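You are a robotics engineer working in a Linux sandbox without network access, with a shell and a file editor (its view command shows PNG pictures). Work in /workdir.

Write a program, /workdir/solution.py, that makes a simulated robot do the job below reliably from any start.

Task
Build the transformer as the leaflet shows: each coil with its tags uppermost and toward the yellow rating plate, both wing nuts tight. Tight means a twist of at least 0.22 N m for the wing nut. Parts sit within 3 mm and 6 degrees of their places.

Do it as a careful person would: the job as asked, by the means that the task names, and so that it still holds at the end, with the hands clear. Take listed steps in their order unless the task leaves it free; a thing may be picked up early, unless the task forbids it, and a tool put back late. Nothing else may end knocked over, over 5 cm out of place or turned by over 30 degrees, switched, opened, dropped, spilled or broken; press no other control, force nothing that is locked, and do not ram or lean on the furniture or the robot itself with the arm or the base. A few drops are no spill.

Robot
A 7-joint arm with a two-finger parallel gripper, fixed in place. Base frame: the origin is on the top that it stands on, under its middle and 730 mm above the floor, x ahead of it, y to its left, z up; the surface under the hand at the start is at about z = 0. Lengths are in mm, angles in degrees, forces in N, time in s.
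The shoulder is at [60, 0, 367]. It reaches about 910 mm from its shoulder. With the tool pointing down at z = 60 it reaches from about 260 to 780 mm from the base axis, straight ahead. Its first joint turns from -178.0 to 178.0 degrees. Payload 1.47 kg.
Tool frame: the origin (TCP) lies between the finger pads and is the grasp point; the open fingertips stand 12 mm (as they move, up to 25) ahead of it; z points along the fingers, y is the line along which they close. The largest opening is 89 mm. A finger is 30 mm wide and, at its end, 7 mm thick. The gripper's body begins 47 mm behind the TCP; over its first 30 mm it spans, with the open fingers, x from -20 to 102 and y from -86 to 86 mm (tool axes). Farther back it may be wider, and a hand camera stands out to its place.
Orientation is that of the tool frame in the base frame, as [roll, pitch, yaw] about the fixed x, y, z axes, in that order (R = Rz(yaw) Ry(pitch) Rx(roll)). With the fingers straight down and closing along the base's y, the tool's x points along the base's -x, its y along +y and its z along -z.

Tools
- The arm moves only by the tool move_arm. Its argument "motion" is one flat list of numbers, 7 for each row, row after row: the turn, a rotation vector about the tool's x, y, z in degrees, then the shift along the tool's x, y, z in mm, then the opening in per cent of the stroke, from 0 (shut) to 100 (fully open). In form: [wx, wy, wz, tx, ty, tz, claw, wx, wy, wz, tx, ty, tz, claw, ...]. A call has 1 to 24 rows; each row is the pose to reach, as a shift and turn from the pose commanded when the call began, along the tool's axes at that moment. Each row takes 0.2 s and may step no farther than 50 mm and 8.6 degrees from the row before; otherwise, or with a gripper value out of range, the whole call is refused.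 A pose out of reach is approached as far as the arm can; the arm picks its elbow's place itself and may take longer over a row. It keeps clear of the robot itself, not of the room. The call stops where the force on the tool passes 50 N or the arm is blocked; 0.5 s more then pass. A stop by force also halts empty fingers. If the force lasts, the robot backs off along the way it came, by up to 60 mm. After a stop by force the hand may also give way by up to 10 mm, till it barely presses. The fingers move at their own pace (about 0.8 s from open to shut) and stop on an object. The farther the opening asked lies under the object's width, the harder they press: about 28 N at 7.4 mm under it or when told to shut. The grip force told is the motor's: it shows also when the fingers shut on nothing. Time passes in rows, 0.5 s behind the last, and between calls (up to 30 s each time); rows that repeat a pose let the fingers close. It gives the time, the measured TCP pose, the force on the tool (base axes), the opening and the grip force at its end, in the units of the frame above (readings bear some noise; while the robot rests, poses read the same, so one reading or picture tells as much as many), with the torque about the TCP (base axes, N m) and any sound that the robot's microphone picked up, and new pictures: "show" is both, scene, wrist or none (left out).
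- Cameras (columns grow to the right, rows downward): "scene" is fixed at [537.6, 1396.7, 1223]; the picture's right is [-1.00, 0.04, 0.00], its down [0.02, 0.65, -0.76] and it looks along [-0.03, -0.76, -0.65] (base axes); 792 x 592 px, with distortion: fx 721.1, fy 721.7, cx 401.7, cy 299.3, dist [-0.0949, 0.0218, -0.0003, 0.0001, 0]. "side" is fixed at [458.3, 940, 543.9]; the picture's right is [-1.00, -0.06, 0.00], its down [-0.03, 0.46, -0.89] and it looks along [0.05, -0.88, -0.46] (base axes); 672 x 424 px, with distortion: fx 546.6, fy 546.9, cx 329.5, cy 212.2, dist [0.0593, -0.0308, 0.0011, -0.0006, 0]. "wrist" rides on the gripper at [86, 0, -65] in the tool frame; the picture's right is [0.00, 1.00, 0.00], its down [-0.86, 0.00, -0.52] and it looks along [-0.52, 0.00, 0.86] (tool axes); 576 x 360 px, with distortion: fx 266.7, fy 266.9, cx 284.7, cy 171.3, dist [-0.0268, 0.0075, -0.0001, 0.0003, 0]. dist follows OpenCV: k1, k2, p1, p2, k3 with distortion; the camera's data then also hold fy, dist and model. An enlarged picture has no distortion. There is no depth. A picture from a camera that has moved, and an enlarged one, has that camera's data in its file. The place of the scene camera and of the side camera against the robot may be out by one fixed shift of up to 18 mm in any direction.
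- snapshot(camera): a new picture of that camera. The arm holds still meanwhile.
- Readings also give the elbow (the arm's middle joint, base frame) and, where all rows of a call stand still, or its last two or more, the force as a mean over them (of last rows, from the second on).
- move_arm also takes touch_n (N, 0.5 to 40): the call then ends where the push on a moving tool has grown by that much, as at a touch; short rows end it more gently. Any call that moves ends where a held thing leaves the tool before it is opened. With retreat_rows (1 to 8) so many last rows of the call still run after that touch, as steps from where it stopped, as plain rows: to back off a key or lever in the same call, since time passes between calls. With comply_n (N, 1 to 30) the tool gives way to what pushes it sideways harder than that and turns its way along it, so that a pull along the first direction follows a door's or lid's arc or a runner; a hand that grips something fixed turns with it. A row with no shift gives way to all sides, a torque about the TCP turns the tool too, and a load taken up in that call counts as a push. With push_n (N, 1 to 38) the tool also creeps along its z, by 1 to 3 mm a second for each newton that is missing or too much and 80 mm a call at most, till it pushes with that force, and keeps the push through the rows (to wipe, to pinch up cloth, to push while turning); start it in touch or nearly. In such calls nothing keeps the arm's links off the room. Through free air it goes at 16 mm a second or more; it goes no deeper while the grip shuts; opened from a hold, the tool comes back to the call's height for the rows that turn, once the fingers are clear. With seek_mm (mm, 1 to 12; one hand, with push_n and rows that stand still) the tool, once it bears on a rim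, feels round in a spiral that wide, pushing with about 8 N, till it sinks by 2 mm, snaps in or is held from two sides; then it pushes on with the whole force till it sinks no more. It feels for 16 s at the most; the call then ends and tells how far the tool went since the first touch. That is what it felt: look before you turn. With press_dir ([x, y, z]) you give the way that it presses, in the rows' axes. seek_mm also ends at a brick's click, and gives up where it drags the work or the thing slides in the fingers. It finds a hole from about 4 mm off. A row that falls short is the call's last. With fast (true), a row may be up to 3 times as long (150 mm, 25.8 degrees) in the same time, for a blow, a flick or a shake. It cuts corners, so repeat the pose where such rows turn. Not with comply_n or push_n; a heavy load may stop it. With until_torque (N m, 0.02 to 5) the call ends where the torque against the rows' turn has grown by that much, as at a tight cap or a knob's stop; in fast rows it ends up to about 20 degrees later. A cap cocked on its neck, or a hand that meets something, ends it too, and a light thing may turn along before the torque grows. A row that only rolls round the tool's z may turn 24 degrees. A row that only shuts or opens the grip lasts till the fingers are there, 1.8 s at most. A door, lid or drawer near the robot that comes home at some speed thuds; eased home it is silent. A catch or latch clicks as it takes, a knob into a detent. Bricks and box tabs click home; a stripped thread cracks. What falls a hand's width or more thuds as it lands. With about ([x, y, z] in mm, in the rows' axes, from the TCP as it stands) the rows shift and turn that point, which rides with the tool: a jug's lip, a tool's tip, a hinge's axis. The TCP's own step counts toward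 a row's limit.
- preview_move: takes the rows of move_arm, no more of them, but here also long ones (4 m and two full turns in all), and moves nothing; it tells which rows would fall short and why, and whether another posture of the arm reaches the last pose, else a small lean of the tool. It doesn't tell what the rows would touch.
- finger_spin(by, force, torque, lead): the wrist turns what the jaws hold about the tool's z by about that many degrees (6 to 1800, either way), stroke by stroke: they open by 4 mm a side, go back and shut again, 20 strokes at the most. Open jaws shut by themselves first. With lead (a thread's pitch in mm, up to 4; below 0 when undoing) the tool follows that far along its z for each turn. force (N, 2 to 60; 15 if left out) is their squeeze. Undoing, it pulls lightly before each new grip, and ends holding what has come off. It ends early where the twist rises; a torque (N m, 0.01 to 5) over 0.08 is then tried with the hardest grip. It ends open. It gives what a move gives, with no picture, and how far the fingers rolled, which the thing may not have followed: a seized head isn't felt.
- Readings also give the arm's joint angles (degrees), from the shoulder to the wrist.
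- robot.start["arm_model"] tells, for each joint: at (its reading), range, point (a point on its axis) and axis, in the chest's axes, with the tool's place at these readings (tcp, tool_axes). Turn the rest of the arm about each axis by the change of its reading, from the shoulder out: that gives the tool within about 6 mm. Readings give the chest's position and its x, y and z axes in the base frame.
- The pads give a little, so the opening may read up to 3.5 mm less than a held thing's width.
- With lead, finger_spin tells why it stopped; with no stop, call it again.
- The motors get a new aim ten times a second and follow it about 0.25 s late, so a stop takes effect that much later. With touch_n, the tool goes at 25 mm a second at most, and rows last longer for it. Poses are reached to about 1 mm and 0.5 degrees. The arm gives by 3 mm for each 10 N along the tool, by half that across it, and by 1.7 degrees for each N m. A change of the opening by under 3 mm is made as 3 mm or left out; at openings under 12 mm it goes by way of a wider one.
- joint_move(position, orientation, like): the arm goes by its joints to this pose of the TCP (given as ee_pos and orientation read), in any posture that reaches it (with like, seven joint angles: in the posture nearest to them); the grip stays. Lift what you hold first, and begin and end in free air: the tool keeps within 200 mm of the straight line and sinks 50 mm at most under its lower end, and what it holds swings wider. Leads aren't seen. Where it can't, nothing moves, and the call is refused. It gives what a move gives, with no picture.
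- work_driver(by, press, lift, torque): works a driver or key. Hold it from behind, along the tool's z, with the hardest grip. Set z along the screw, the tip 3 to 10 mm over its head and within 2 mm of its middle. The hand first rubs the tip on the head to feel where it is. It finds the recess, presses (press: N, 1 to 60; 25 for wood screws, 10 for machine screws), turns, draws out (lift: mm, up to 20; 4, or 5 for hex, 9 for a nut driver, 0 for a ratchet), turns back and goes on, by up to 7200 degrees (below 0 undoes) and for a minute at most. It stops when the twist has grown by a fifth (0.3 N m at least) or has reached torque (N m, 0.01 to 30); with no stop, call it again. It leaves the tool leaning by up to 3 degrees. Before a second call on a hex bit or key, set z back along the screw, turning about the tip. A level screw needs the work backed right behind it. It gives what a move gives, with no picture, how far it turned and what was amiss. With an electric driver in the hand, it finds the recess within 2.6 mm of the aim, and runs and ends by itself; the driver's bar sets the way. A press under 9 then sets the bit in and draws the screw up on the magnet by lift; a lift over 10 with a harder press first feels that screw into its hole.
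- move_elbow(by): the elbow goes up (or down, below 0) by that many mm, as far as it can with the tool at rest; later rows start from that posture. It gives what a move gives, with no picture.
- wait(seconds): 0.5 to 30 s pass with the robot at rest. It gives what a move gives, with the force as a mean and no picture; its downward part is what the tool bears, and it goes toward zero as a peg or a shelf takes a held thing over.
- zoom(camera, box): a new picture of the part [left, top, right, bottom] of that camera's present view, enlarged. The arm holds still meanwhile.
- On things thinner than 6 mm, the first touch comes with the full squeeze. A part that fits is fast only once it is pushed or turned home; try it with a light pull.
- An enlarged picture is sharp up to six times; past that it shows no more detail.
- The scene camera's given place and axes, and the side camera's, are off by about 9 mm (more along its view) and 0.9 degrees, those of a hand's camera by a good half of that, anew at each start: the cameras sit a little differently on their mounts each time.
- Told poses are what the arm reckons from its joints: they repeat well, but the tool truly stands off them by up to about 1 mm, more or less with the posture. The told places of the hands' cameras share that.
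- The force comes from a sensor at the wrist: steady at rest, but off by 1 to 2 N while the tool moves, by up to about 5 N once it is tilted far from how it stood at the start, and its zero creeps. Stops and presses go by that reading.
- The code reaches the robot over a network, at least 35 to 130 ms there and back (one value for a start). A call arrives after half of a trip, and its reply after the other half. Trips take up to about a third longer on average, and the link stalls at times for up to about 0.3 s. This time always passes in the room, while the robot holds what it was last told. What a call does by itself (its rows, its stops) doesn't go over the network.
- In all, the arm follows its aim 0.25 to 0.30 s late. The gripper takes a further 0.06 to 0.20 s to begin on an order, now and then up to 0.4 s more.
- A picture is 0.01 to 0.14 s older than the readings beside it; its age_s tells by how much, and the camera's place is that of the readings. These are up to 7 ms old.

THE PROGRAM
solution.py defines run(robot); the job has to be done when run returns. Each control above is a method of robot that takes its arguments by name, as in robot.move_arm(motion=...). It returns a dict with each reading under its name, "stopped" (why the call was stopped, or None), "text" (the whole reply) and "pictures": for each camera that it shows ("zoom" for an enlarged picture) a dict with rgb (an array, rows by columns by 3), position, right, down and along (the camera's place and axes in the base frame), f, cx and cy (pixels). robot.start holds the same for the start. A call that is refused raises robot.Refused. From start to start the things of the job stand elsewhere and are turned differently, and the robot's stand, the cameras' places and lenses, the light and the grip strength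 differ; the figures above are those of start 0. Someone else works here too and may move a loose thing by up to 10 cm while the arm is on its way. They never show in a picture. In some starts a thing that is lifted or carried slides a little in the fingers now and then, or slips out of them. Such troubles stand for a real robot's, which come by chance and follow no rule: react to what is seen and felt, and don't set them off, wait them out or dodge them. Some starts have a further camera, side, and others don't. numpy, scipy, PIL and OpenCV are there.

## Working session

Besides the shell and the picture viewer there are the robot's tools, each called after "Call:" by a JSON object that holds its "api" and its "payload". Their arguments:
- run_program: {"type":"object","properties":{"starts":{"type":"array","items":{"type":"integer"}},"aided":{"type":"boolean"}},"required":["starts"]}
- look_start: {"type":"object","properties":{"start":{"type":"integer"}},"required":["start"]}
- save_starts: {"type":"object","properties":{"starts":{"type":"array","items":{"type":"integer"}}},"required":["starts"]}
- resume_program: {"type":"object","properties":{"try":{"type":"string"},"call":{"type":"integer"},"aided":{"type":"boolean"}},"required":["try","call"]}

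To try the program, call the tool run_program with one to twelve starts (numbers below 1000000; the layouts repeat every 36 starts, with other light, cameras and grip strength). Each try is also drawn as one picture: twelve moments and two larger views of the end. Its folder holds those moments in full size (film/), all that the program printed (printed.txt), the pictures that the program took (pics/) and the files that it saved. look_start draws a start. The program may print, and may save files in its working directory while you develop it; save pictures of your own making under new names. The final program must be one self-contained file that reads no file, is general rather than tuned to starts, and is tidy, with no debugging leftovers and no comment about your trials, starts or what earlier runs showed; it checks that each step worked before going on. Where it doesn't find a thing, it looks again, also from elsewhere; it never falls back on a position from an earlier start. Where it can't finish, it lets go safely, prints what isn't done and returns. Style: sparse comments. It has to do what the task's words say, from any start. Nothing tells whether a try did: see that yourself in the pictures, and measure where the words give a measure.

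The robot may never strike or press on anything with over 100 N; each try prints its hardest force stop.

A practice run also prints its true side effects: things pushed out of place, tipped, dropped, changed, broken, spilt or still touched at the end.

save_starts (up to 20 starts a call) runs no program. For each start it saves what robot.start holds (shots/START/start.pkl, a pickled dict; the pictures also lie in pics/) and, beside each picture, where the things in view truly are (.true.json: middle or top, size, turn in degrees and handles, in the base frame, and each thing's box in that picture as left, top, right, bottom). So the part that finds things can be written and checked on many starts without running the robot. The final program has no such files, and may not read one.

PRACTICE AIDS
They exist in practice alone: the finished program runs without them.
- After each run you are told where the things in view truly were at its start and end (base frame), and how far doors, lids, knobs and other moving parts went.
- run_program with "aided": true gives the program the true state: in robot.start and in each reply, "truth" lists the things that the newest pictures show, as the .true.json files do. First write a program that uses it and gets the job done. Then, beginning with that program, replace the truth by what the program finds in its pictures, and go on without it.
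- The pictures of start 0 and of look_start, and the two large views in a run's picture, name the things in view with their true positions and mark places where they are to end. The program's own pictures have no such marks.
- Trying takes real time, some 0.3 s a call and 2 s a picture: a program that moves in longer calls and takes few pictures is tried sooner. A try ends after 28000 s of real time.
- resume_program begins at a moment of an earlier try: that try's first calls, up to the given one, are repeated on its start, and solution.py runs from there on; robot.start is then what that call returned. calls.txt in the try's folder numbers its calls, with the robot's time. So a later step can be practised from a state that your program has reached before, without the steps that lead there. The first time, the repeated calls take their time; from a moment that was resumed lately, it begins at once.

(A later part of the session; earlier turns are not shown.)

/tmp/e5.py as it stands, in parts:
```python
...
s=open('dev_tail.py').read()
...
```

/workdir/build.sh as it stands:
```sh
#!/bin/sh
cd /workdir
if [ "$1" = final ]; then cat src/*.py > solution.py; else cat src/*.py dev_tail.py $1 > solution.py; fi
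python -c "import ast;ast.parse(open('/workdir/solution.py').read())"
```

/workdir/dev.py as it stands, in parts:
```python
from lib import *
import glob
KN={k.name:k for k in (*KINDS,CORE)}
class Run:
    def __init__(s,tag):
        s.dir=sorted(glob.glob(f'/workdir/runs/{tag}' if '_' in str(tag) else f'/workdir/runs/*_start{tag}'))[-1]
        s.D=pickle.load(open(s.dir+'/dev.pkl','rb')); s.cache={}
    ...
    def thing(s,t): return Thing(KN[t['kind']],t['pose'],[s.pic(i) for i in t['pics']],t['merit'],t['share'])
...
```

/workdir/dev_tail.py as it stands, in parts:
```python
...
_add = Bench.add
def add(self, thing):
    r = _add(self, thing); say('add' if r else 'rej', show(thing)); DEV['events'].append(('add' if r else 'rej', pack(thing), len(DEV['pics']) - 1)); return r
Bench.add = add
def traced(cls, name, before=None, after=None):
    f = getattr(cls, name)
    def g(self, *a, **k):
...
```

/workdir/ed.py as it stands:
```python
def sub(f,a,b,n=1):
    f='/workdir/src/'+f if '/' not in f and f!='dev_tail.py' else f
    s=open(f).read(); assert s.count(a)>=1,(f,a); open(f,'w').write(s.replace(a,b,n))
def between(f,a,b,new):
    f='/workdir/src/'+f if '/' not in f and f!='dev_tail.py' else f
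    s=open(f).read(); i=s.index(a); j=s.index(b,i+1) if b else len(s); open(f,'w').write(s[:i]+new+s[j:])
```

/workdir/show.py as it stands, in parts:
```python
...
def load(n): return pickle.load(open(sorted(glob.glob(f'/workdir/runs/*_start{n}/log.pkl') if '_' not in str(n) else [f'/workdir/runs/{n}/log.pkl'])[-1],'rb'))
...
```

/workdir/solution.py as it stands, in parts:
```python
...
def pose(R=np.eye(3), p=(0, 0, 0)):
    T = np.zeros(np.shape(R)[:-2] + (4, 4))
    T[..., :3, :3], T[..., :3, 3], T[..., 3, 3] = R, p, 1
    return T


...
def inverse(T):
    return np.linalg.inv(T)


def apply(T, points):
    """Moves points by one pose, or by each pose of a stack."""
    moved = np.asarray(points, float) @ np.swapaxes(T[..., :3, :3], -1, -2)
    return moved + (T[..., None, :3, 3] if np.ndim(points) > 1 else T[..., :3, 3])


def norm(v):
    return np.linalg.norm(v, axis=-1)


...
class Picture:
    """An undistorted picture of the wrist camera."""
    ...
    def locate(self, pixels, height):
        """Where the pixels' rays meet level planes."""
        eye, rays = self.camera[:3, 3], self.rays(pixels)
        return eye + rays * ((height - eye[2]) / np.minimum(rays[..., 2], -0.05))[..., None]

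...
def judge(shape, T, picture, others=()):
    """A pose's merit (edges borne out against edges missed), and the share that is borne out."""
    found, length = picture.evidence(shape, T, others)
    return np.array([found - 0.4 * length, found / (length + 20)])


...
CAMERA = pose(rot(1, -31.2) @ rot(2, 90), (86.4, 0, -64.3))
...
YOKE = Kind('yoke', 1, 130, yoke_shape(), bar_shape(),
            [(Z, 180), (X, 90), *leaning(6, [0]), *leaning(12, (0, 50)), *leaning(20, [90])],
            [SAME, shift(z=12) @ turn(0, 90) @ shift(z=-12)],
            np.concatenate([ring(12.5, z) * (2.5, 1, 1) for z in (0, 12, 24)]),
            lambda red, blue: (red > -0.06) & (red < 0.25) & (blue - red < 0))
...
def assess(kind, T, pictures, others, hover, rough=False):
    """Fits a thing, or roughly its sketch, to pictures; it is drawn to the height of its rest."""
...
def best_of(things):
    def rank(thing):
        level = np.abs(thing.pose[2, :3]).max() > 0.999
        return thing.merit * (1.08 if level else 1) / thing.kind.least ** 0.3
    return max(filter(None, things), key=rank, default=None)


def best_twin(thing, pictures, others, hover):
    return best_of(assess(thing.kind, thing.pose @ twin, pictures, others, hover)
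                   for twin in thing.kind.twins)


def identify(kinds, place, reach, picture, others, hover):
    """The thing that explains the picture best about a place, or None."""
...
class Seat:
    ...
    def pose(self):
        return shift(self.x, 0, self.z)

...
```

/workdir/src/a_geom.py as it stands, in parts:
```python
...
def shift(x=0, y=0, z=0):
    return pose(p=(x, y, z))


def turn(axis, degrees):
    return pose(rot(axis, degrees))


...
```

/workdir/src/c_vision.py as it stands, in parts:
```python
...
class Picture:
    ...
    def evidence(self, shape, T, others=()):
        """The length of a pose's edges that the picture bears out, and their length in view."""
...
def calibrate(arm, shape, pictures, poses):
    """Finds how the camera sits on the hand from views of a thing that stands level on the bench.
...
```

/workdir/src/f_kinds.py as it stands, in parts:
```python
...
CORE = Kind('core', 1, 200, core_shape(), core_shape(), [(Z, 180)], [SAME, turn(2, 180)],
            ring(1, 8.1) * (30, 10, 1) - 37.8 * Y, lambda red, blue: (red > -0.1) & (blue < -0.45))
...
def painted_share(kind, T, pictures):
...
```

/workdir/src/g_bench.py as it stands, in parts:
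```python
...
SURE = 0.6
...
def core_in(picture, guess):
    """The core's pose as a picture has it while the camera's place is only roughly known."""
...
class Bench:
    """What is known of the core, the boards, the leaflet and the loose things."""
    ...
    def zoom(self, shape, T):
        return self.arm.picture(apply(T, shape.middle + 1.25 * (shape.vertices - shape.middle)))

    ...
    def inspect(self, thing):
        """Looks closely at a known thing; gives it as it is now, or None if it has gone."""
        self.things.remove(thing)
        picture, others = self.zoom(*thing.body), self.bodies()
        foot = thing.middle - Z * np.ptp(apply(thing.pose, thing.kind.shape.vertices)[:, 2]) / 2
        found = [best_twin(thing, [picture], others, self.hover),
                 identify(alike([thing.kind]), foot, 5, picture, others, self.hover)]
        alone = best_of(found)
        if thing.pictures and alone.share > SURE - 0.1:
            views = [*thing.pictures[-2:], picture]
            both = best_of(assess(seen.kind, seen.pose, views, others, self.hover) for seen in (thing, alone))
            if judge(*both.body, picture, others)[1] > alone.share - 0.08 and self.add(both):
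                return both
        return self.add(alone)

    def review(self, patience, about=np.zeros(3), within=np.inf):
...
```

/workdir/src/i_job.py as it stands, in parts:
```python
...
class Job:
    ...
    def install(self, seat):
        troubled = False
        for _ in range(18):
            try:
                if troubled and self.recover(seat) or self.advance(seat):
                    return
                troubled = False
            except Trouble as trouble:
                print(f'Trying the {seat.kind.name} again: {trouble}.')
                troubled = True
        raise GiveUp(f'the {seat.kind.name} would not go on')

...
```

View /workdir/v/y154.png

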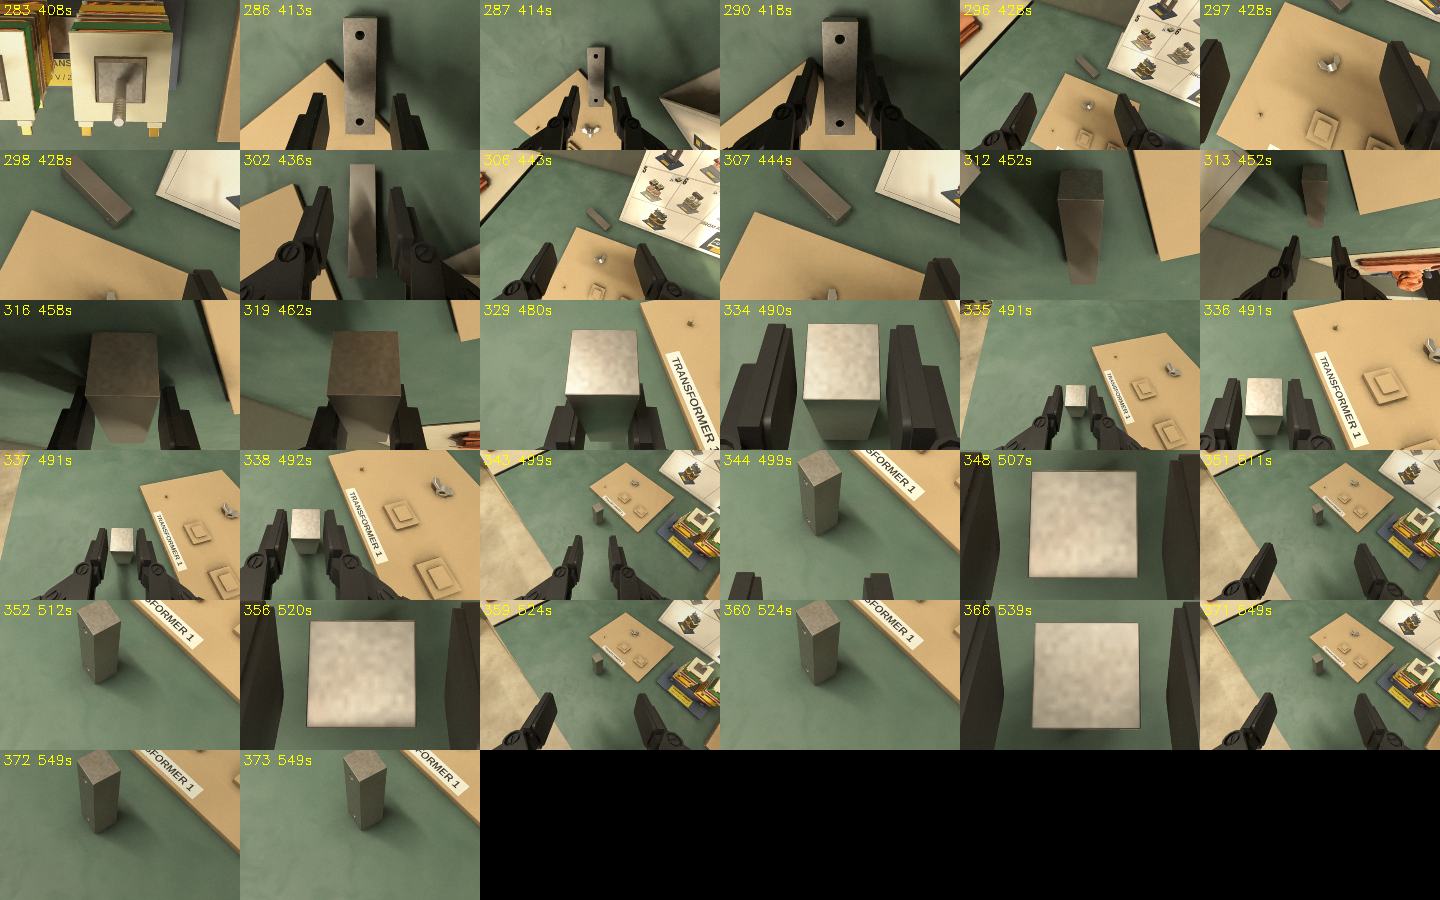

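```bash
cd /workdir && cat runs/034_start154/pics/348_zoom.json | tr -d ' \n' | cut -c1-500; echo; cat > /tmp/endon.py <<'EOF'
import sys,json,types; sys.path.insert(0,'/workdir')
import solution as S
from solution import *
np.set_printoptions(precision=1,suppress=True)
d='/workdir/runs/034_start154/pics/'
def pic(n,width):
    j=json.load(open(f'{d}{n:03d}_zoom.json')); rgb=cv2.imread(f'{d}{n:03d}_zoom.png')[...,::-1].copy()
    C=pose(np.c_[j['right'],j['down'],j['along']],j['position'])
    arm=types.SimpleNamespace(tool=C@inverse(CAMERA),mount=CAMERA,joints=np.zeros(7)+n,width=width,load=None)
    return Picture(dict(rgb=rgb,f=j['f'],cx=j['cx'],cy=j['cy']),arm)
def hover(shape,T): return apply(T,shape.vertices)[:,2].min()
def sh(t): return None if t is None else f"{t.middle} up {t.pose[2,:3]} merit {t.merit:.0f} share {t.share:.2f}"
for far,px,nears in ((298,(.42,.25),(302,)),(344,(.42,.5),(334,348,356,366))):
    p=pic(far,88); place=p.locate(np.array(px)*p.rgb.shape[1::-1],np.array(0.))
    t=identify([YOKE],place,22,p,(),hover); print(far,sh(t))
    for n in nears:
        q=pic(n,39)
        a=best_of([best_twin(t,[q],(),hover),identify([YOKE],t.middle*(1,1,0),5,q,(),hover)])
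        b=best_of(assess(YOKE,s.pose,[p,q],(),hover) for s in (t,a))
        print('  ',n,'alone',sh(a),'| both',sh(b),'| both in new',judge(*b.body,q).round(2).tolist())
EOF
python /tmp/endon.py
```

```text
{"position":[611.2,188.8,347.7],"right":[-0.417,-0.9089,-0.002],"down":[-0.8317,0.3824,-0.4025],"along":[0.3666,-0.1662,-0.9155],"f":736.6,"cx":234.0,"cy":108.9,"age_s":0.121}
Traceback (most recent call last):
  File "/tmp/endon.py", line 14, in <module>
    p=pic(far,88); place=p.locate(np.array(px)*p.rgb.shape[1::-1],np.array(0.))
  File "/tmp/endon.py", line 7, in pic
    j=json.load(open(f'{d}{n:03d}_zoom.json')); rgb=cv2.imread(f'{d}{n:03d}_zoom.png')[...,::-1].copy()
                ~~~~^^^^^^^^^^^^^^^^^^^^^^^^^
FileNotFoundError: [Errno 2] No such file or directory: '/workdir/runs/034_start154/pics/298_zoom.json'
```

```bash
cd /workdir && python - <<'EOF'
s=open('/tmp/endon.py').read()
s=s.replace("def pic(n,width):\n","""import glob
Zs=[int(l.split()[0]) for l in open(d+'../calls.txt') if l.split()[-1]=='zoom']
F=dict(zip(Zs,sorted(glob.glob(d+'*zoom.png'))))
def pic(n,width):
""").replace("open(f'{d}{n:03d}_zoom.json')","open(F[n][:-4]+'.json')").replace("cv2.imread(f'{d}{n:03d}_zoom.png')","cv2.imread(F[n])")
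open('/tmp/endon.py','w').write(s)
EOF
python /tmp/endon.py
```

```text
298 [745.6 131.2  19.2] up [ 0.1  1.  -0.1] merit 88 share 0.56
   302 alone [752.  123.9  14. ] up [-0.   1.  -0.3] merit 86 share 0.58 | both [751.7 123.9  15.9] up [ 0.   1.  -0.3] merit 55 share 0.50 | both in new [81.94, 0.55]
344 [452.5 314.6  48.7] up [ 1. -0.  0.] merit 63 share 0.57
   334 alone [453.7 315.7  48.8] up [ 1. -0. -0.] merit 30 share 0.64 | both [454.  315.1  48.9] up [ 1. -0.  0.] merit 30 share 0.55 | both in new [42.29, 0.65]
   348 alone [452.1 313.9  48.7] up [1. 0. 0.] merit -3 share 0.26 | both [452.3 314.6  48.8] up [ 1. -0.  0.] merit 29 share 0.41 | both in new [-5.16, 0.25]
   356 alone [451.1 312.6  48.7] up [1. 0. 0.] merit -3 share 0.27 | both [451.1 313.9  48.7] up [ 1. -0.  0.] merit 20 share 0.38 | both in new [-6.5, 0.23]
   366 alone [451.1 312.9  48.7] up [1. 0. 0.] merit 5 share 0.38 | both [451.2 313.6  48.7] up [ 1. -0.  0.] merit 27 share 0.45 | both in new [6.11, 0.38]
```

```bash
cd /workdir && python - <<'EOF'
s=open('/tmp/endon.py').read()
s=s.replace("""    arm=types.SimpleNamespace(tool=C@inverse(CAMERA),mount=CAMERA,joints=np.zeros(7)+n,width=width,load=None)
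    return Picture(dict(rgb=rgb,f=j['f'],cx=j['cx'],cy=j['cy']),arm)
""","""    ARM.tool,ARM.joints,ARM.width=C@inverse(CAMERA),np.zeros(7)+n,width
    return Picture(dict(rgb=rgb,f=j['f'],cx=j['cx'],cy=j['cy']),ARM)
ARM=types.SimpleNamespace(mount=CAMERA,load=None)
print(Zs[:9])
G=shift(410,14)@turn(2,-135); ps=[pic(n,88) for n in Zs[1:6]]
core=calibrate(ARM,CORE.shape,ps,[core_in(p,G) for p in ps])
print('core',core[:3,3],[round(judge(CORE.shape,core,p)[1],2) for p in ps],(inverse(CAMERA)@ARM.mount)[:3,3])
""")
s+="""        print('      length in view',q.evidence(*b.body).round(),'paint',round(painted_share(YOKE,b.pose,[q]),2))
"""
open('/tmp/endon.py','w').write(s)
EOF
python /tmp/endon.py
```

```text
[2, 3, 5, 7, 9, 11, 16, 18, 19]
core [409.1  14.5  -0. ] [np.float64(0.75), np.float64(0.75), np.float64(0.75), np.float64(0.77), np.float64(0.76)] [  3.1   1.9 -10.6]
298 [751.9 123.9  12.6] up [-0.  1.  0.] merit 187 share 0.76
   302 alone [751.3 122.8  13.6] up [-0.   1.   0.1] merit 124 share 0.80 | both [751.8 123.5  12.7] up [-0.  1.  0.] merit 154 share 0.80 | both in new [118.32, 0.83]
      length in view [213. 237.] paint 0.96
344 [453.7 311.5  48.4] up [ 1. -0.  0.] merit 138 share 0.79
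   334 alone [453.2 310.5  48.4] up [ 1. -0.  0.] merit 57 share 0.83 | both [452.9 311.3  48.5] up [ 1. -0.  0.] merit 90 share 0.72 | both in new [40.86, 0.64]
      length in view [ 88. 117.] paint 0.65
   348 alone [455.6 314.1  45.6] up [ 1. -0.  0.] merit 46 share 0.82 | both [453.9 312.3  48.3] up [ 1. -0.  0.] merit 104 share 0.81 | both in new [57.17, 0.82]
      length in view [96. 98.] paint 0.5
   356 alone [455.2 313.7  44.9] up [ 1. -0. -0.] merit 46 share 0.82 | both [454.  312.   48.2] up [ 1. -0.  0.] merit 103 share 0.81 | both in new [57.01, 0.82]
      length in view [96. 98.] paint 0.5
   366 alone [450.5 308.1  45.6] up [ 1.   0.1 -0. ] merit 60 share 0.83 | both [456.4 310.8  48.4] up [ 1. -0.  0.] merit 76 share 0.73 | both in new [57.02, 0.82]
      length in view [96. 98.] paint 0.5
```

```bash
cd /workdir && cat > /tmp/fix2.py <<'EOF'
import sys; sys.path.insert(0,'/workdir')
from ed import *
sub('g_bench.py', '''    def add(self, thing):
        """Notes a thing; a better find takes the place of one that it cuts or outnumbers."""
        if thing is None or thing.share < SURE or thing.merit < thing.kind.least:
            return None
''', '''    def add(self, thing, known=None):
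        """Notes a thing; a better find takes the place of one that it cuts or outnumbers.

        A few clear edges will do for a known one in its place, as when only its end shows.
        """
        if thing is None or thing.share < SURE:
            return None
        again = known and known.kind is thing.kind and norm(known.middle - thing.middle) < 8
        if thing.merit < thing.kind.least * (0.3 if again and thing.share > SURE + 0.1 else 1):
            return None
''')
sub('g_bench.py', "alone.share - 0.08 and self.add(both):", "alone.share - 0.08 and self.add(both, thing):")
sub('g_bench.py', "        return self.add(alone)\n", "        return self.add(alone, thing)\n")
sub('i_job.py', """        troubled = False
        for _ in range(18):""", """        troubled = False
        for _ in range(25):""")
sub('dev_tail.py', "def add(self, thing):\n    r = _add(self, thing);", "def add(self, thing, *a):\n    r = _add(self, thing, *a);")
EOF
python /tmp/fix2.py && ./build.sh final && python /tmp/unused.py && diff final_v2.txt solution.py; awk 'length > 110' solution.py | wc -l
cat > /tmp/endon2.py <<'EOF'
exec(open('/tmp/endon.py').read().split("for far,px,nears")[0])
for far,px,nears in ((298,(.42,.25),(302,)),(344,(.42,.5),(334,348,356,366))):
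    p=pic(far,88); place=p.locate(np.array(px)*p.rgb.shape[1::-1],np.array(0.))
    t=identify([YOKE],place,22,p,(),hover)
    for n in nears:
        q=pic(n,39); b=Bench(ARM); ARM.carried=lambda:[]; b.core=b.room=core; b.things=[t]; b.zoom=lambda *a:q
        print(n,'inspect ->',sh(b.inspect(t)))
EOF
python /tmp/endon2.py; cp solution.py final_v3.txt; md5sum solution.py
```

```text
unused def run
unused arg on_bench _
undefined set()
1345,1347c1345,1353
<     def add(self, thing):
<         """Notes a thing; a better find takes the place of one that it cuts or outnumbers."""
<         if thing is None or thing.share < SURE or thing.merit < thing.kind.least:
---
>     def add(self, thing, known=None):
>         """Notes a thing; a better find takes the place of one that it cuts or outnumbers.
> 
>         A few clear edges will do for a known one in its place, as when only its end shows.
>         """
>         if thing is None or thing.share < SURE:
>             return None
>         again = known and known.kind is thing.kind and norm(known.middle - thing.middle) < 8
>         if thing.merit < thing.kind.least * (0.3 if again and thing.share > SURE + 0.1 else 1):
1369c1375
<             if judge(*both.body, picture, others)[1] > alone.share - 0.08 and self.add(both):
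---
>             if judge(*both.body, picture, others)[1] > alone.share - 0.08 and self.add(both, thing):
1371c1377
<         return self.add(alone)
---
>         return self.add(alone, thing)
2250c2256
<         for _ in range(18):
---
>         for _ in range(25):
0
[2, 3, 5, 7, 9, 11, 16, 18, 19]
core [409.1  14.5  -0. ] [np.float64(0.75), np.float64(0.75), np.float64(0.75), np.float64(0.77), np.float64(0.76)] [  3.1   1.9 -10.6]
302 inspect -> [751.8 123.5  12.7] up [-0.  1.  0.] merit 154 share 0.80
334 inspect -> [453.2 310.5  48.4] up [ 1. -0.  0.] merit 57 share 0.83
348 inspect -> [453.9 312.3  48.3] up [ 1. -0.  0.] merit 104 share 0.81
356 inspect -> [454.  312.   48.2] up [ 1. -0.  0.] merit 103 share 0.81
366 inspect -> [456.4 310.8  48.4] up [ 1. -0.  0.] merit 76 share 0.73
56a10c4fd6cdcd9752e3a899f0eed269  solution.py
```

Call:
{"api": "run_program", "payload": {"starts": [154,162,165,168,169,170,176,178]}}

```text
start 154: the program ran to its end; ended at 895 s after 559 calls; force stops 0; side effects: none; picture: runs/035_start154/film.png
truly, at the start (base frame, mm): fibre collar middle [498.0, 159.0, 19.0], turned -135.0 degrees; fibre collar middle [555.0, 216.0, 19.0], turned -135.0 degrees; yellow coil middle [569.0, 89.0, 24.0], turned -135.0 degrees; green coil middle [702.0, 321.0, 12.0], turned -9.0 degrees; fibre collar middle [265.0, -74.0, 19.0], turned -135.0 degrees; fibre collar middle [209.0, -131.0, 19.0], turned -135.0 degrees; yellow coil middle [185.0, -329.0, 21.0], turned -169.0 degrees; green coil middle [315.0, -258.0, 18.0], turned 36.0 degrees; laminated yoke middle [755.0, 168.0, 18.0], turned -174.0 degrees; clamp strap middle [205.0, -255.0, 20.0], turned -45.0 degrees; wing nut middle [630.0, 173.0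, 17.0], turned 89.0 degrees; wing nut middle [117.0, -283.0, 8.0], turned 91.0 degrees; yoke board middle [237.0, -166.0, 10.0], turned -135.0 degrees; transformer leaflet middle [635.0, -158.0, 133.0], turned -137.0 degrees; transformer core middle [410.0, 14.0, 70.0], turned -135.0 degrees
truly, at the end (base frame, mm): fibre collar middle [385.0, -11.0, 39.0], turned -135.0 degrees; fibre collar middle [436.0, 40.0, 39.0], turned -45.0 degrees; yellow coil middle [431.0, 43.0, 57.0], turned -135.0 degrees; green coil middle [381.0, -7.0, 90.0], turned -134.0 degrees; fibre collar middle [385.0, -11.0, 75.0], turned -45.0 degrees; fibre collar middle [436.0, 40.0, 75.0], turned -45.0 degrees; yellow coil middle [380.0, -7.0, 57.0], turned -135.0 degrees; green coil middle [432.0, 43.0, 90.0], turned -135.0 degrees; laminated yoke middle [411.0, 15.0, 117.0], turned -135.0 degrees; clamp strap middle [411.0, 15.0, 131.0], turned 45.0 degrees; wing nut middle [436.0, 40.0, 144.0], turned 94.0 degrees; wing nut middle [385.0, -11.0, 144.0], turned -114.0 degrees; transformer core middle [410.0, 14.0, 70.0], turned -135.0 degrees; yoke board middle [237.0, -166.0, 10.0], turned -135.0 degrees; transformer leaflet middle [635.0, -158.0, 133.0], turned -137.0 degrees; coil board middle [590.0, 187.0, 10.0], turned -135.0 degrees
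Trying the wing nut again: the part slipped out.

start 162: the program ran to its end; ended at 816 s after 519 calls; force stops 0; side effects: none; picture: runs/035_start162/film.png
truly, at the start (base frame, mm): fibre collar middle [515.0, -240.0, 19.0], turned 180.0 degrees; fibre collar middle [595.0, -240.0, 19.0], turned 180.0 degrees; yellow coil middle [526.0, -398.0, 24.0], turned 178.0 degrees; green coil middle [709.0, -234.0, 21.0], turned 149.0 degrees; fibre collar middle [185.0, -240.0, 19.0], turned 180.0 degrees; fibre collar middle [105.0, -240.0, 19.0], turned 180.0 degrees; yellow coil middle [185.0, -340.0, 24.0], turned 180.0 degrees; green coil middle [105.0, -340.0, 21.0], turned 180.0 degrees; laminated yoke middle [674.0, -398.0, 21.0], turned -102.0 degrees; clamp strap middle [15.0, -325.0, 20.0], turned -90.0 degrees; wing nut middle [733.0, -311.0, 10.0], turned -91.0 degrees; wing nut middle [-60.0, -311.0, 8.0], turned -142.0 degrees; transformer core middle [350.0, -280.0, 70.0], turned 180.0 degrees; coil board middle [600.0, -285.0, 10.0], turned -180.0 degrees; transformer leaflet middle [364.0, -561.0, 133.0], turned 176.0 degrees
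truly, at the end (base frame, mm): fibre collar middle [314.0, -280.0, 39.0], turned -180.0 degrees; fibre collar middle [386.0, -280.0, 39.0], turned -90.0 degrees; yellow coil middle [314.0, -275.0, 57.0], turned -180.0 degrees; green coil middle [315.0, -274.0, 90.0], turned -180.0 degrees; fibre collar middle [386.0, -279.0, 75.0], turned 90.0 degrees; fibre collar middle [314.0, -280.0, 75.0], turned -90.0 degrees; yellow coil middle [386.0, -275.0, 57.0], turned -180.0 degrees; green coil middle [386.0, -274.0, 90.0], turned -180.0 degrees; laminated yoke middle [351.0, -280.0, 117.0], turned 0.0 degrees; clamp strap middle [351.0, -280.0, 131.0], turned -180.0 degrees; wing nut middle [314.0, -280.0, 144.0], turned -159.0 degrees; wing nut middle [386.0, -280.0, 144.0], turned -126.0 degrees; transformer core middle [350.0, -280.0, 70.0], turned -180.0 degrees; transformer leaflet middle [364.0, -561.0, 133.0], turned 176.0 degrees; yoke board middle [100.0, -285.0, 10.0], turned 180.0 degrees; coil board middle [600.0, -285.0, 10.0], turned -180.0 degrees
Trying the collar again: the part is not seen on its seat.

start 165: the program ran to its end; ended at 941 s after 604 calls; force stops 0; side effects: none; picture: runs/035_start165/film.png
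truly, at the start (base frame, mm): fibre collar middle [498.0, 159.0, 19.0], turned -135.0 degrees; fibre collar middle [555.0, 216.0, 19.0], turned -135.0 degrees; yellow coil middle [646.0, 382.0, 15.0], turned 23.0 degrees; green coil middle [654.0, 85.0, 20.0], turned -127.0 degrees; fibre collar middle [245.0, -58.0, 19.0], turned -135.0 degrees; fibre collar middle [189.0, -115.0, 19.0], turned -135.0 degrees; yellow coil middle [316.0, -128.0, 24.0], turned -135.0 degrees; green coil middle [259.0, -185.0, 21.0], turned -135.0 degrees; laminated yoke middle [746.0, 254.0, 12.0], turned 153.0 degrees; clamp strap middle [186.0, -239.0, 20.0], turned -45.0 degrees; wing nut middle [538.0, 323.0, 7.0], turned -123.0 degrees; wing nut middle [199.0, -321.0, 8.0], turned 117.0 degrees; transformer core middle [410.0, 14.0, 70.0], turned -135.0 degrees; coil board middle [590.0, 187.0, 10.0], turned -135.0 degrees; transformer leaflet middle [568.0, -220.0, 133.0], turned -133.0 degrees; yoke board middle [217.0, -150.0, 10.0], turned -135.0 degrees
truly, at the end (base frame, mm): fibre collar middle [385.0, -11.0, 39.0], turned -135.0 degrees; fibre collar middle [436.0, 40.0, 39.0], turned 44.0 degrees; yellow coil middle [431.0, 44.0, 57.0], turned -135.0 degrees; green coil middle [380.0, -7.0, 90.0], turned -135.0 degrees; fibre collar middle [384.0, -11.0, 75.0], turned -135.0 degrees; fibre collar middle [435.0, 40.0, 75.0], turned -45.0 degrees; yellow coil middle [380.0, -7.0, 57.0], turned -135.0 degrees; green coil middle [432.0, 44.0, 90.0], turned -135.0 degrees; laminated yoke middle [410.0, 15.0, 117.0], turned -135.0 degrees; clamp strap middle [410.0, 15.0, 131.0], turned 45.0 degrees; wing nut middle [435.0, 40.0, 144.0], turned -85.0 degrees; wing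 nut middle [385.0, -11.0, 144.0], turned -114.0 degrees; transformer core middle [410.0, 14.0, 70.0], turned -135.0 degrees; transformer leaflet middle [568.0, -220.0, 133.0], turned -133.0 degrees; yoke board middle [217.0, -150.0, 10.0], turned -135.0 degrees; coil board middle [589.0, 187.0, 10.0], turned -135.0 degrees

start 168: the program ran to its end; ended at 835 s after 522 calls; force stops 0; side effects: none; picture: runs/035_start168/film.png
truly, at the start (base frame, mm): fibre collar middle [463.0, 124.0, 19.0], turned -135.0 degrees; fibre collar middle [520.0, 180.0, 19.0], turned -135.0 degrees; yellow coil middle [413.0, 184.0, 21.0], turned 155.0 degrees; green coil middle [594.0, 123.0, 21.0], turned 43.0 degrees; fibre collar middle [230.0, -110.0, 19.0], turned -135.0 degrees; fibre collar middle [173.0, -166.0, 19.0], turned -135.0 degrees; yellow coil middle [284.0, -165.0, 24.0], turned 60.0 degrees; green coil middle [244.0, -236.0, 21.0], turned -135.0 degrees; laminated yoke middle [721.0, 143.0, 18.0], turned -155.0 degrees; clamp strap middle [170.0, -290.0, 20.0], turned -45.0 degrees; wing nut middle [646.0, 270.0, 8.0], turned 147.0 degrees; wing nut middle [99.0, -321.0, 8.0], turned -51.0 degrees; coil board middle [555.0, 152.0, 10.0], turned -135.0 degrees; transformer core middle [375.0, -21.0, 70.0], turned -135.0 degrees
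truly, at the end (base frame, mm): fibre collar middle [349.0, -46.0, 39.0], turned -136.0 degrees; fibre collar middle [400.0, 5.0, 39.0], turned -46.0 degrees; yellow coil middle [346.0, -42.0, 57.0], turned -135.0 degrees; green coil middle [396.0, 9.0, 90.0], turned -135.0 degrees; fibre collar middle [350.0, -46.0, 75.0], turned -135.0 degrees; fibre collar middle [400.0, 4.0, 75.0], turned -44.0 degrees; yellow coil middle [396.0, 8.0, 57.0], turned -134.0 degrees; green coil middle [346.0, -43.0, 90.0], turned -135.0 degrees; laminated yoke middle [375.0, -20.0, 117.0], turned -135.0 degrees; clamp strap middle [375.0, -21.0, 131.0], turned -135.0 degrees; wing nut middle [400.0, 5.0, 144.0], turned -112.0 degrees; wing nut middle [349.0, -46.0, 144.0], turned -112.0 degrees; transformer core middle [375.0, -21.0, 70.0], turned -135.0 degrees; yoke board middle [202.0, -201.0, 10.0], turned -135.0 degrees; transformer leaflet middle [562.0, -250.0, 133.0], turned -134.0 degrees; coil board middle [555.0, 152.0, 10.0], turned -135.0 degrees

start 169: the program ran to its end; ended at 1059 s after 636 calls; force stops 0; side effects: none; picture: runs/035_start169/film.png
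truly, at the start (base frame, mm): fibre collar middle [428.0, 88.0, 19.0], turned -135.0 degrees; fibre collar middle [484.0, 145.0, 19.0], turned -135.0 degrees; yellow coil middle [596.0, 30.0, 23.0], turned -135.0 degrees; green coil middle [633.0, 248.0, 12.0], turned -68.0 degrees; fibre collar middle [190.0, -134.0, 19.0], turned -135.0 degrees; fibre collar middle [134.0, -191.0, 19.0], turned -135.0 degrees; yellow coil middle [57.0, -371.0, 15.0], turned -131.0 degrees; green coil middle [262.0, -205.0, 21.0], turned 111.0 degrees; laminated yoke middle [730.0, 152.0, 12.0], turned -54.0 degrees; clamp strap middle [131.0, -315.0, 20.0], turned -45.0 degrees; wing nut middle [377.0, 143.0, 8.0], turned 135.0 degrees; wing nut middle [238.0, -327.0, 7.0], turned 17.0 degrees; yoke board middle [163.0, -227.0, 10.0], turned -135.0 degrees; transformer leaflet middle [550.0, -251.0, 133.0], turned -137.0 degrees; transformer core middle [339.0, -57.0, 70.0], turned -135.0 degrees
truly, at the end (base frame, mm): fibre collar middle [314.0, -82.0, 39.0], turned -135.0 degrees; fibre collar middle [365.0, -31.0, 39.0], turned -45.0 degrees; yellow coil middle [310.0, -78.0, 57.0], turned -135.0 degrees; green coil middle [310.0, -77.0, 90.0], turned -135.0 degrees; fibre collar middle [365.0, -31.0, 75.0], turned -136.0 degrees; fibre collar middle [314.0, -81.0, 75.0], turned -45.0 degrees; yellow coil middle [361.0, -27.0, 57.0], turned -136.0 degrees; green coil middle [361.0, -27.0, 90.0], turned -134.0 degrees; laminated yoke middle [340.0, -56.0, 117.0], turned -135.0 degrees; clamp strap middle [339.0, -56.0, 131.0], turned 45.0 degrees; wing nut middle [314.0, -82.0, 144.0], turned -117.0 degrees; wing nut middle [365.0, -31.0, 144.0], turned -114.0 degrees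; transformer core middle [339.0, -56.0, 70.0], turned -135.0 degrees; yoke board middle [163.0, -227.0, 10.0], turned -135.0 degrees; transformer leaflet middle [550.0, -251.0, 133.0], turned -137.0 degrees; coil board middle [520.0, 117.0, 10.0], turned -135.0 degrees
Trying the green coil again: the part slipped out.
Trying the wing nut again: the part is not where it was.
Trying the wing nut again: the part is not seen on its seat.

start 170: the program ran to its end; ended at 893 s after 552 calls; force stops 0; side effects: none; picture: runs/035_start170/film.png
truly, at the start (base frame, mm): fibre collar middle [392.0, 53.0, 19.0], turned -135.0 degrees; fibre collar middle [449.0, 110.0, 19.0], turned -135.0 degrees; yellow coil middle [500.0, -51.0, 24.0], turned 143.0 degrees; green coil middle [617.0, 38.0, 18.0], turned 94.0 degrees; fibre collar middle [159.0, -188.0, 19.0], turned -135.0 degrees; fibre collar middle [103.0, -244.0, 19.0], turned -135.0 degrees; yellow coil middle [230.0, -258.0, 24.0], turned -135.0 degrees; green coil middle [223.0, -366.0, 18.0], turned 114.0 degrees; laminated yoke middle [400.0, 181.0, 12.0], turned 47.0 degrees; clamp strap middle [100.0, -368.0, 20.0], turned -45.0 degrees; wing nut middle [484.0, 265.0, 8.0], turned 15.0 degrees; wing nut middle [55.0, -434.0, 8.0], turned -65.0 degrees; transformer leaflet middle [519.0, -289.0, 133.0], turned -136.0 degrees; yoke board middle [131.0, -280.0, 10.0], turned -135.0 degrees; transformer core middle [304.0, -92.0, 70.0], turned -135.0 degrees
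truly, at the end (base frame, mm): fibre collar middle [278.0, -117.0, 39.0], turned 45.0 degrees; fibre collar middle [329.0, -66.0, 39.0], turned -45.0 degrees; yellow coil middle [325.0, -62.0, 57.0], turned -137.0 degrees; green coil middle [274.0, -113.0, 90.0], turned -136.0 degrees; fibre collar middle [278.0, -116.0, 75.0], turned -45.0 degrees; fibre collar middle [329.0, -66.0, 75.0], turned -46.0 degrees; yellow coil middle [274.0, -113.0, 57.0], turned -135.0 degrees; green coil middle [326.0, -62.0, 90.0], turned -135.0 degrees; laminated yoke middle [303.0, -92.0, 117.0], turned 44.0 degrees; clamp strap middle [304.0, -91.0, 131.0], turned -135.0 degrees; wing nut middle [329.0, -66.0, 144.0], turned -115.0 degrees; wing nut middle [278.0, -117.0, 144.0], turned 68.0 degrees; transformer core middle [303.0, -91.0, 70.0], turned -135.0 degrees; yoke board middle [131.0, -280.0, 10.0], turned -135.0 degrees; transformer leaflet middle [519.0, -289.0, 133.0], turned -136.0 degrees; coil board middle [484.0, 81.0, 10.0], turned -135.0 degrees
Trying the collar again: something is in the way of the fingers.
Trying the green coil again: the part is not where it was.

start 176: the program ran to its end; ended at 916 s after 603 calls; force stops 0; side effects: none; picture: runs/035_start176/film.png
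truly, at the start (base frame, mm): fibre collar middle [240.0, 365.0, 19.0], turned -90.0 degrees; fibre collar middle [240.0, 445.0, 19.0], turned -90.0 degrees; yellow coil middle [339.0, 453.0, 24.0], turned -24.0 degrees; green coil middle [462.0, 573.0, 12.0], turned 118.0 degrees; fibre collar middle [240.0, 35.0, 19.0], turned -90.0 degrees; fibre collar middle [240.0, -45.0, 19.0], turned -90.0 degrees; yellow coil middle [340.0, 35.0, 24.0], turned -90.0 degrees; green coil middle [339.0, -45.0, 21.0], turned -90.0 degrees; laminated yoke middle [270.0, 618.0, 12.0], turned 148.0 degrees; clamp strap middle [325.0, -135.0, 20.0], turned 0.0 degrees; wing nut middle [176.0, 595.0, 8.0], turned 177.0 degrees; wing nut middle [337.0, -209.0, 8.0], turned 75.0 degrees; yoke board middle [285.0, -50.0, 10.0], turned -90.0 degrees; transformer leaflet middle [537.0, 262.0, 133.0], turned -85.0 degrees; transformer core middle [280.0, 200.0, 70.0], turned -90.0 degrees
truly, at the end (base frame, mm): fibre collar middle [280.0, 164.0, 39.0], turned -91.0 degrees; fibre collar middle [279.0, 236.0, 39.0], turned -90.0 degrees; yellow coil middle [274.0, 236.0, 57.0], turned -89.0 degrees; green coil middle [274.0, 164.0, 90.0], turned -89.0 degrees; fibre collar middle [279.0, 236.0, 75.0], turned 1.0 degrees; fibre collar middle [280.0, 165.0, 75.0], turned -90.0 degrees; yellow coil middle [274.0, 165.0, 57.0], turned -90.0 degrees; green coil middle [274.0, 236.0, 90.0], turned -89.0 degrees; laminated yoke middle [279.0, 200.0, 117.0], turned 90.0 degrees; clamp strap middle [279.0, 200.0, 131.0], turned 90.0 degrees; wing nut middle [280.0, 236.0, 144.0], turned 112.0 degrees; wing nut middle [280.0, 164.0, 144.0], turned 111.0 degrees; transformer core middle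 [280.0, 200.0, 70.0], turned -90.0 degrees; transformer leaflet middle [537.0, 262.0, 133.0], turned -85.0 degrees; yoke board middle [285.0, -50.0, 10.0], turned -90.0 degrees; coil board middle [285.0, 450.0, 10.0], turned -90.0 degrees

start 178: the program ran to its end; ended at 894 s after 541 calls; force stops 0; side effects: none; picture: runs/035_start178/film.png
truly, at the start (base frame, mm): fibre collar middle [498.0, 159.0, 19.0], turned -135.0 degrees; fibre collar middle [555.0, 216.0, 19.0], turned -135.0 degrees; yellow coil middle [582.0, 68.0, 24.0], turned -48.0 degrees; green coil middle [591.0, 367.0, 18.0], turned 67.0 degrees; fibre collar middle [265.0, -74.0, 19.0], turned -135.0 degrees; fibre collar middle [209.0, -131.0, 19.0], turned -135.0 degrees; yellow coil middle [382.0, -189.0, 23.0], turned -171.0 degrees; green coil middle [279.0, -201.0, 21.0], turned -135.0 degrees; laminated yoke middle [707.0, 191.0, 21.0], turned 156.0 degrees; clamp strap middle [205.0, -255.0, 20.0], turned -45.0 degrees; wing nut middle [601.0, 252.0, 17.0], turned 58.0 degrees; wing nut middle [138.0, -300.0, 8.0], turned -33.0 degrees; transformer leaflet middle [552.0, -250.0, 133.0], turned -139.0 degrees; transformer core middle [410.0, 14.0, 70.0], turned -135.0 degrees; yoke board middle [237.0, -166.0, 10.0], turned -135.0 degrees
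truly, at the end (base frame, mm): fibre collar middle [435.0, 40.0, 39.0], turned -135.0 degrees; fibre collar middle [385.0, -11.0, 39.0], turned -135.0 degrees; yellow coil middle [432.0, 44.0, 57.0], turned -137.0 degrees; green coil middle [381.0, -7.0, 90.0], turned -135.0 degrees; fibre collar middle [435.0, 40.0, 75.0], turned 133.0 degrees; fibre collar middle [385.0, -11.0, 75.0], turned -134.0 degrees; yellow coil middle [381.0, -8.0, 57.0], turned -134.0 degrees; green coil middle [432.0, 44.0, 90.0], turned -134.0 degrees; laminated yoke middle [410.0, 14.0, 117.0], turned 46.0 degrees; clamp strap middle [410.0, 14.0, 131.0], turned -135.0 degrees; wing nut middle [435.0, 40.0, 144.0], turned 83.0 degrees; wing nut middle [384.0, -11.0, 144.0], turned 64.0 degrees; transformer core middle [410.0, 14.0, 70.0], turned -135.0 degrees; yoke board middle [237.0, -166.0, 10.0], turned -135.0 degrees; transformer leaflet middle [552.0, -250.0, 133.0], turned -139.0 degrees; coil board middle [590.0, 187.0, 10.0], turned -135.0 degrees
```

```bash
cd /workdir; md5sum solution.py final_v3.txt
```

```text
56a10c4fd6cdcd9752e3a899f0eed269  solution.py
56a10c4fd6cdcd9752e3a899f0eed269  final_v3.txt
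```

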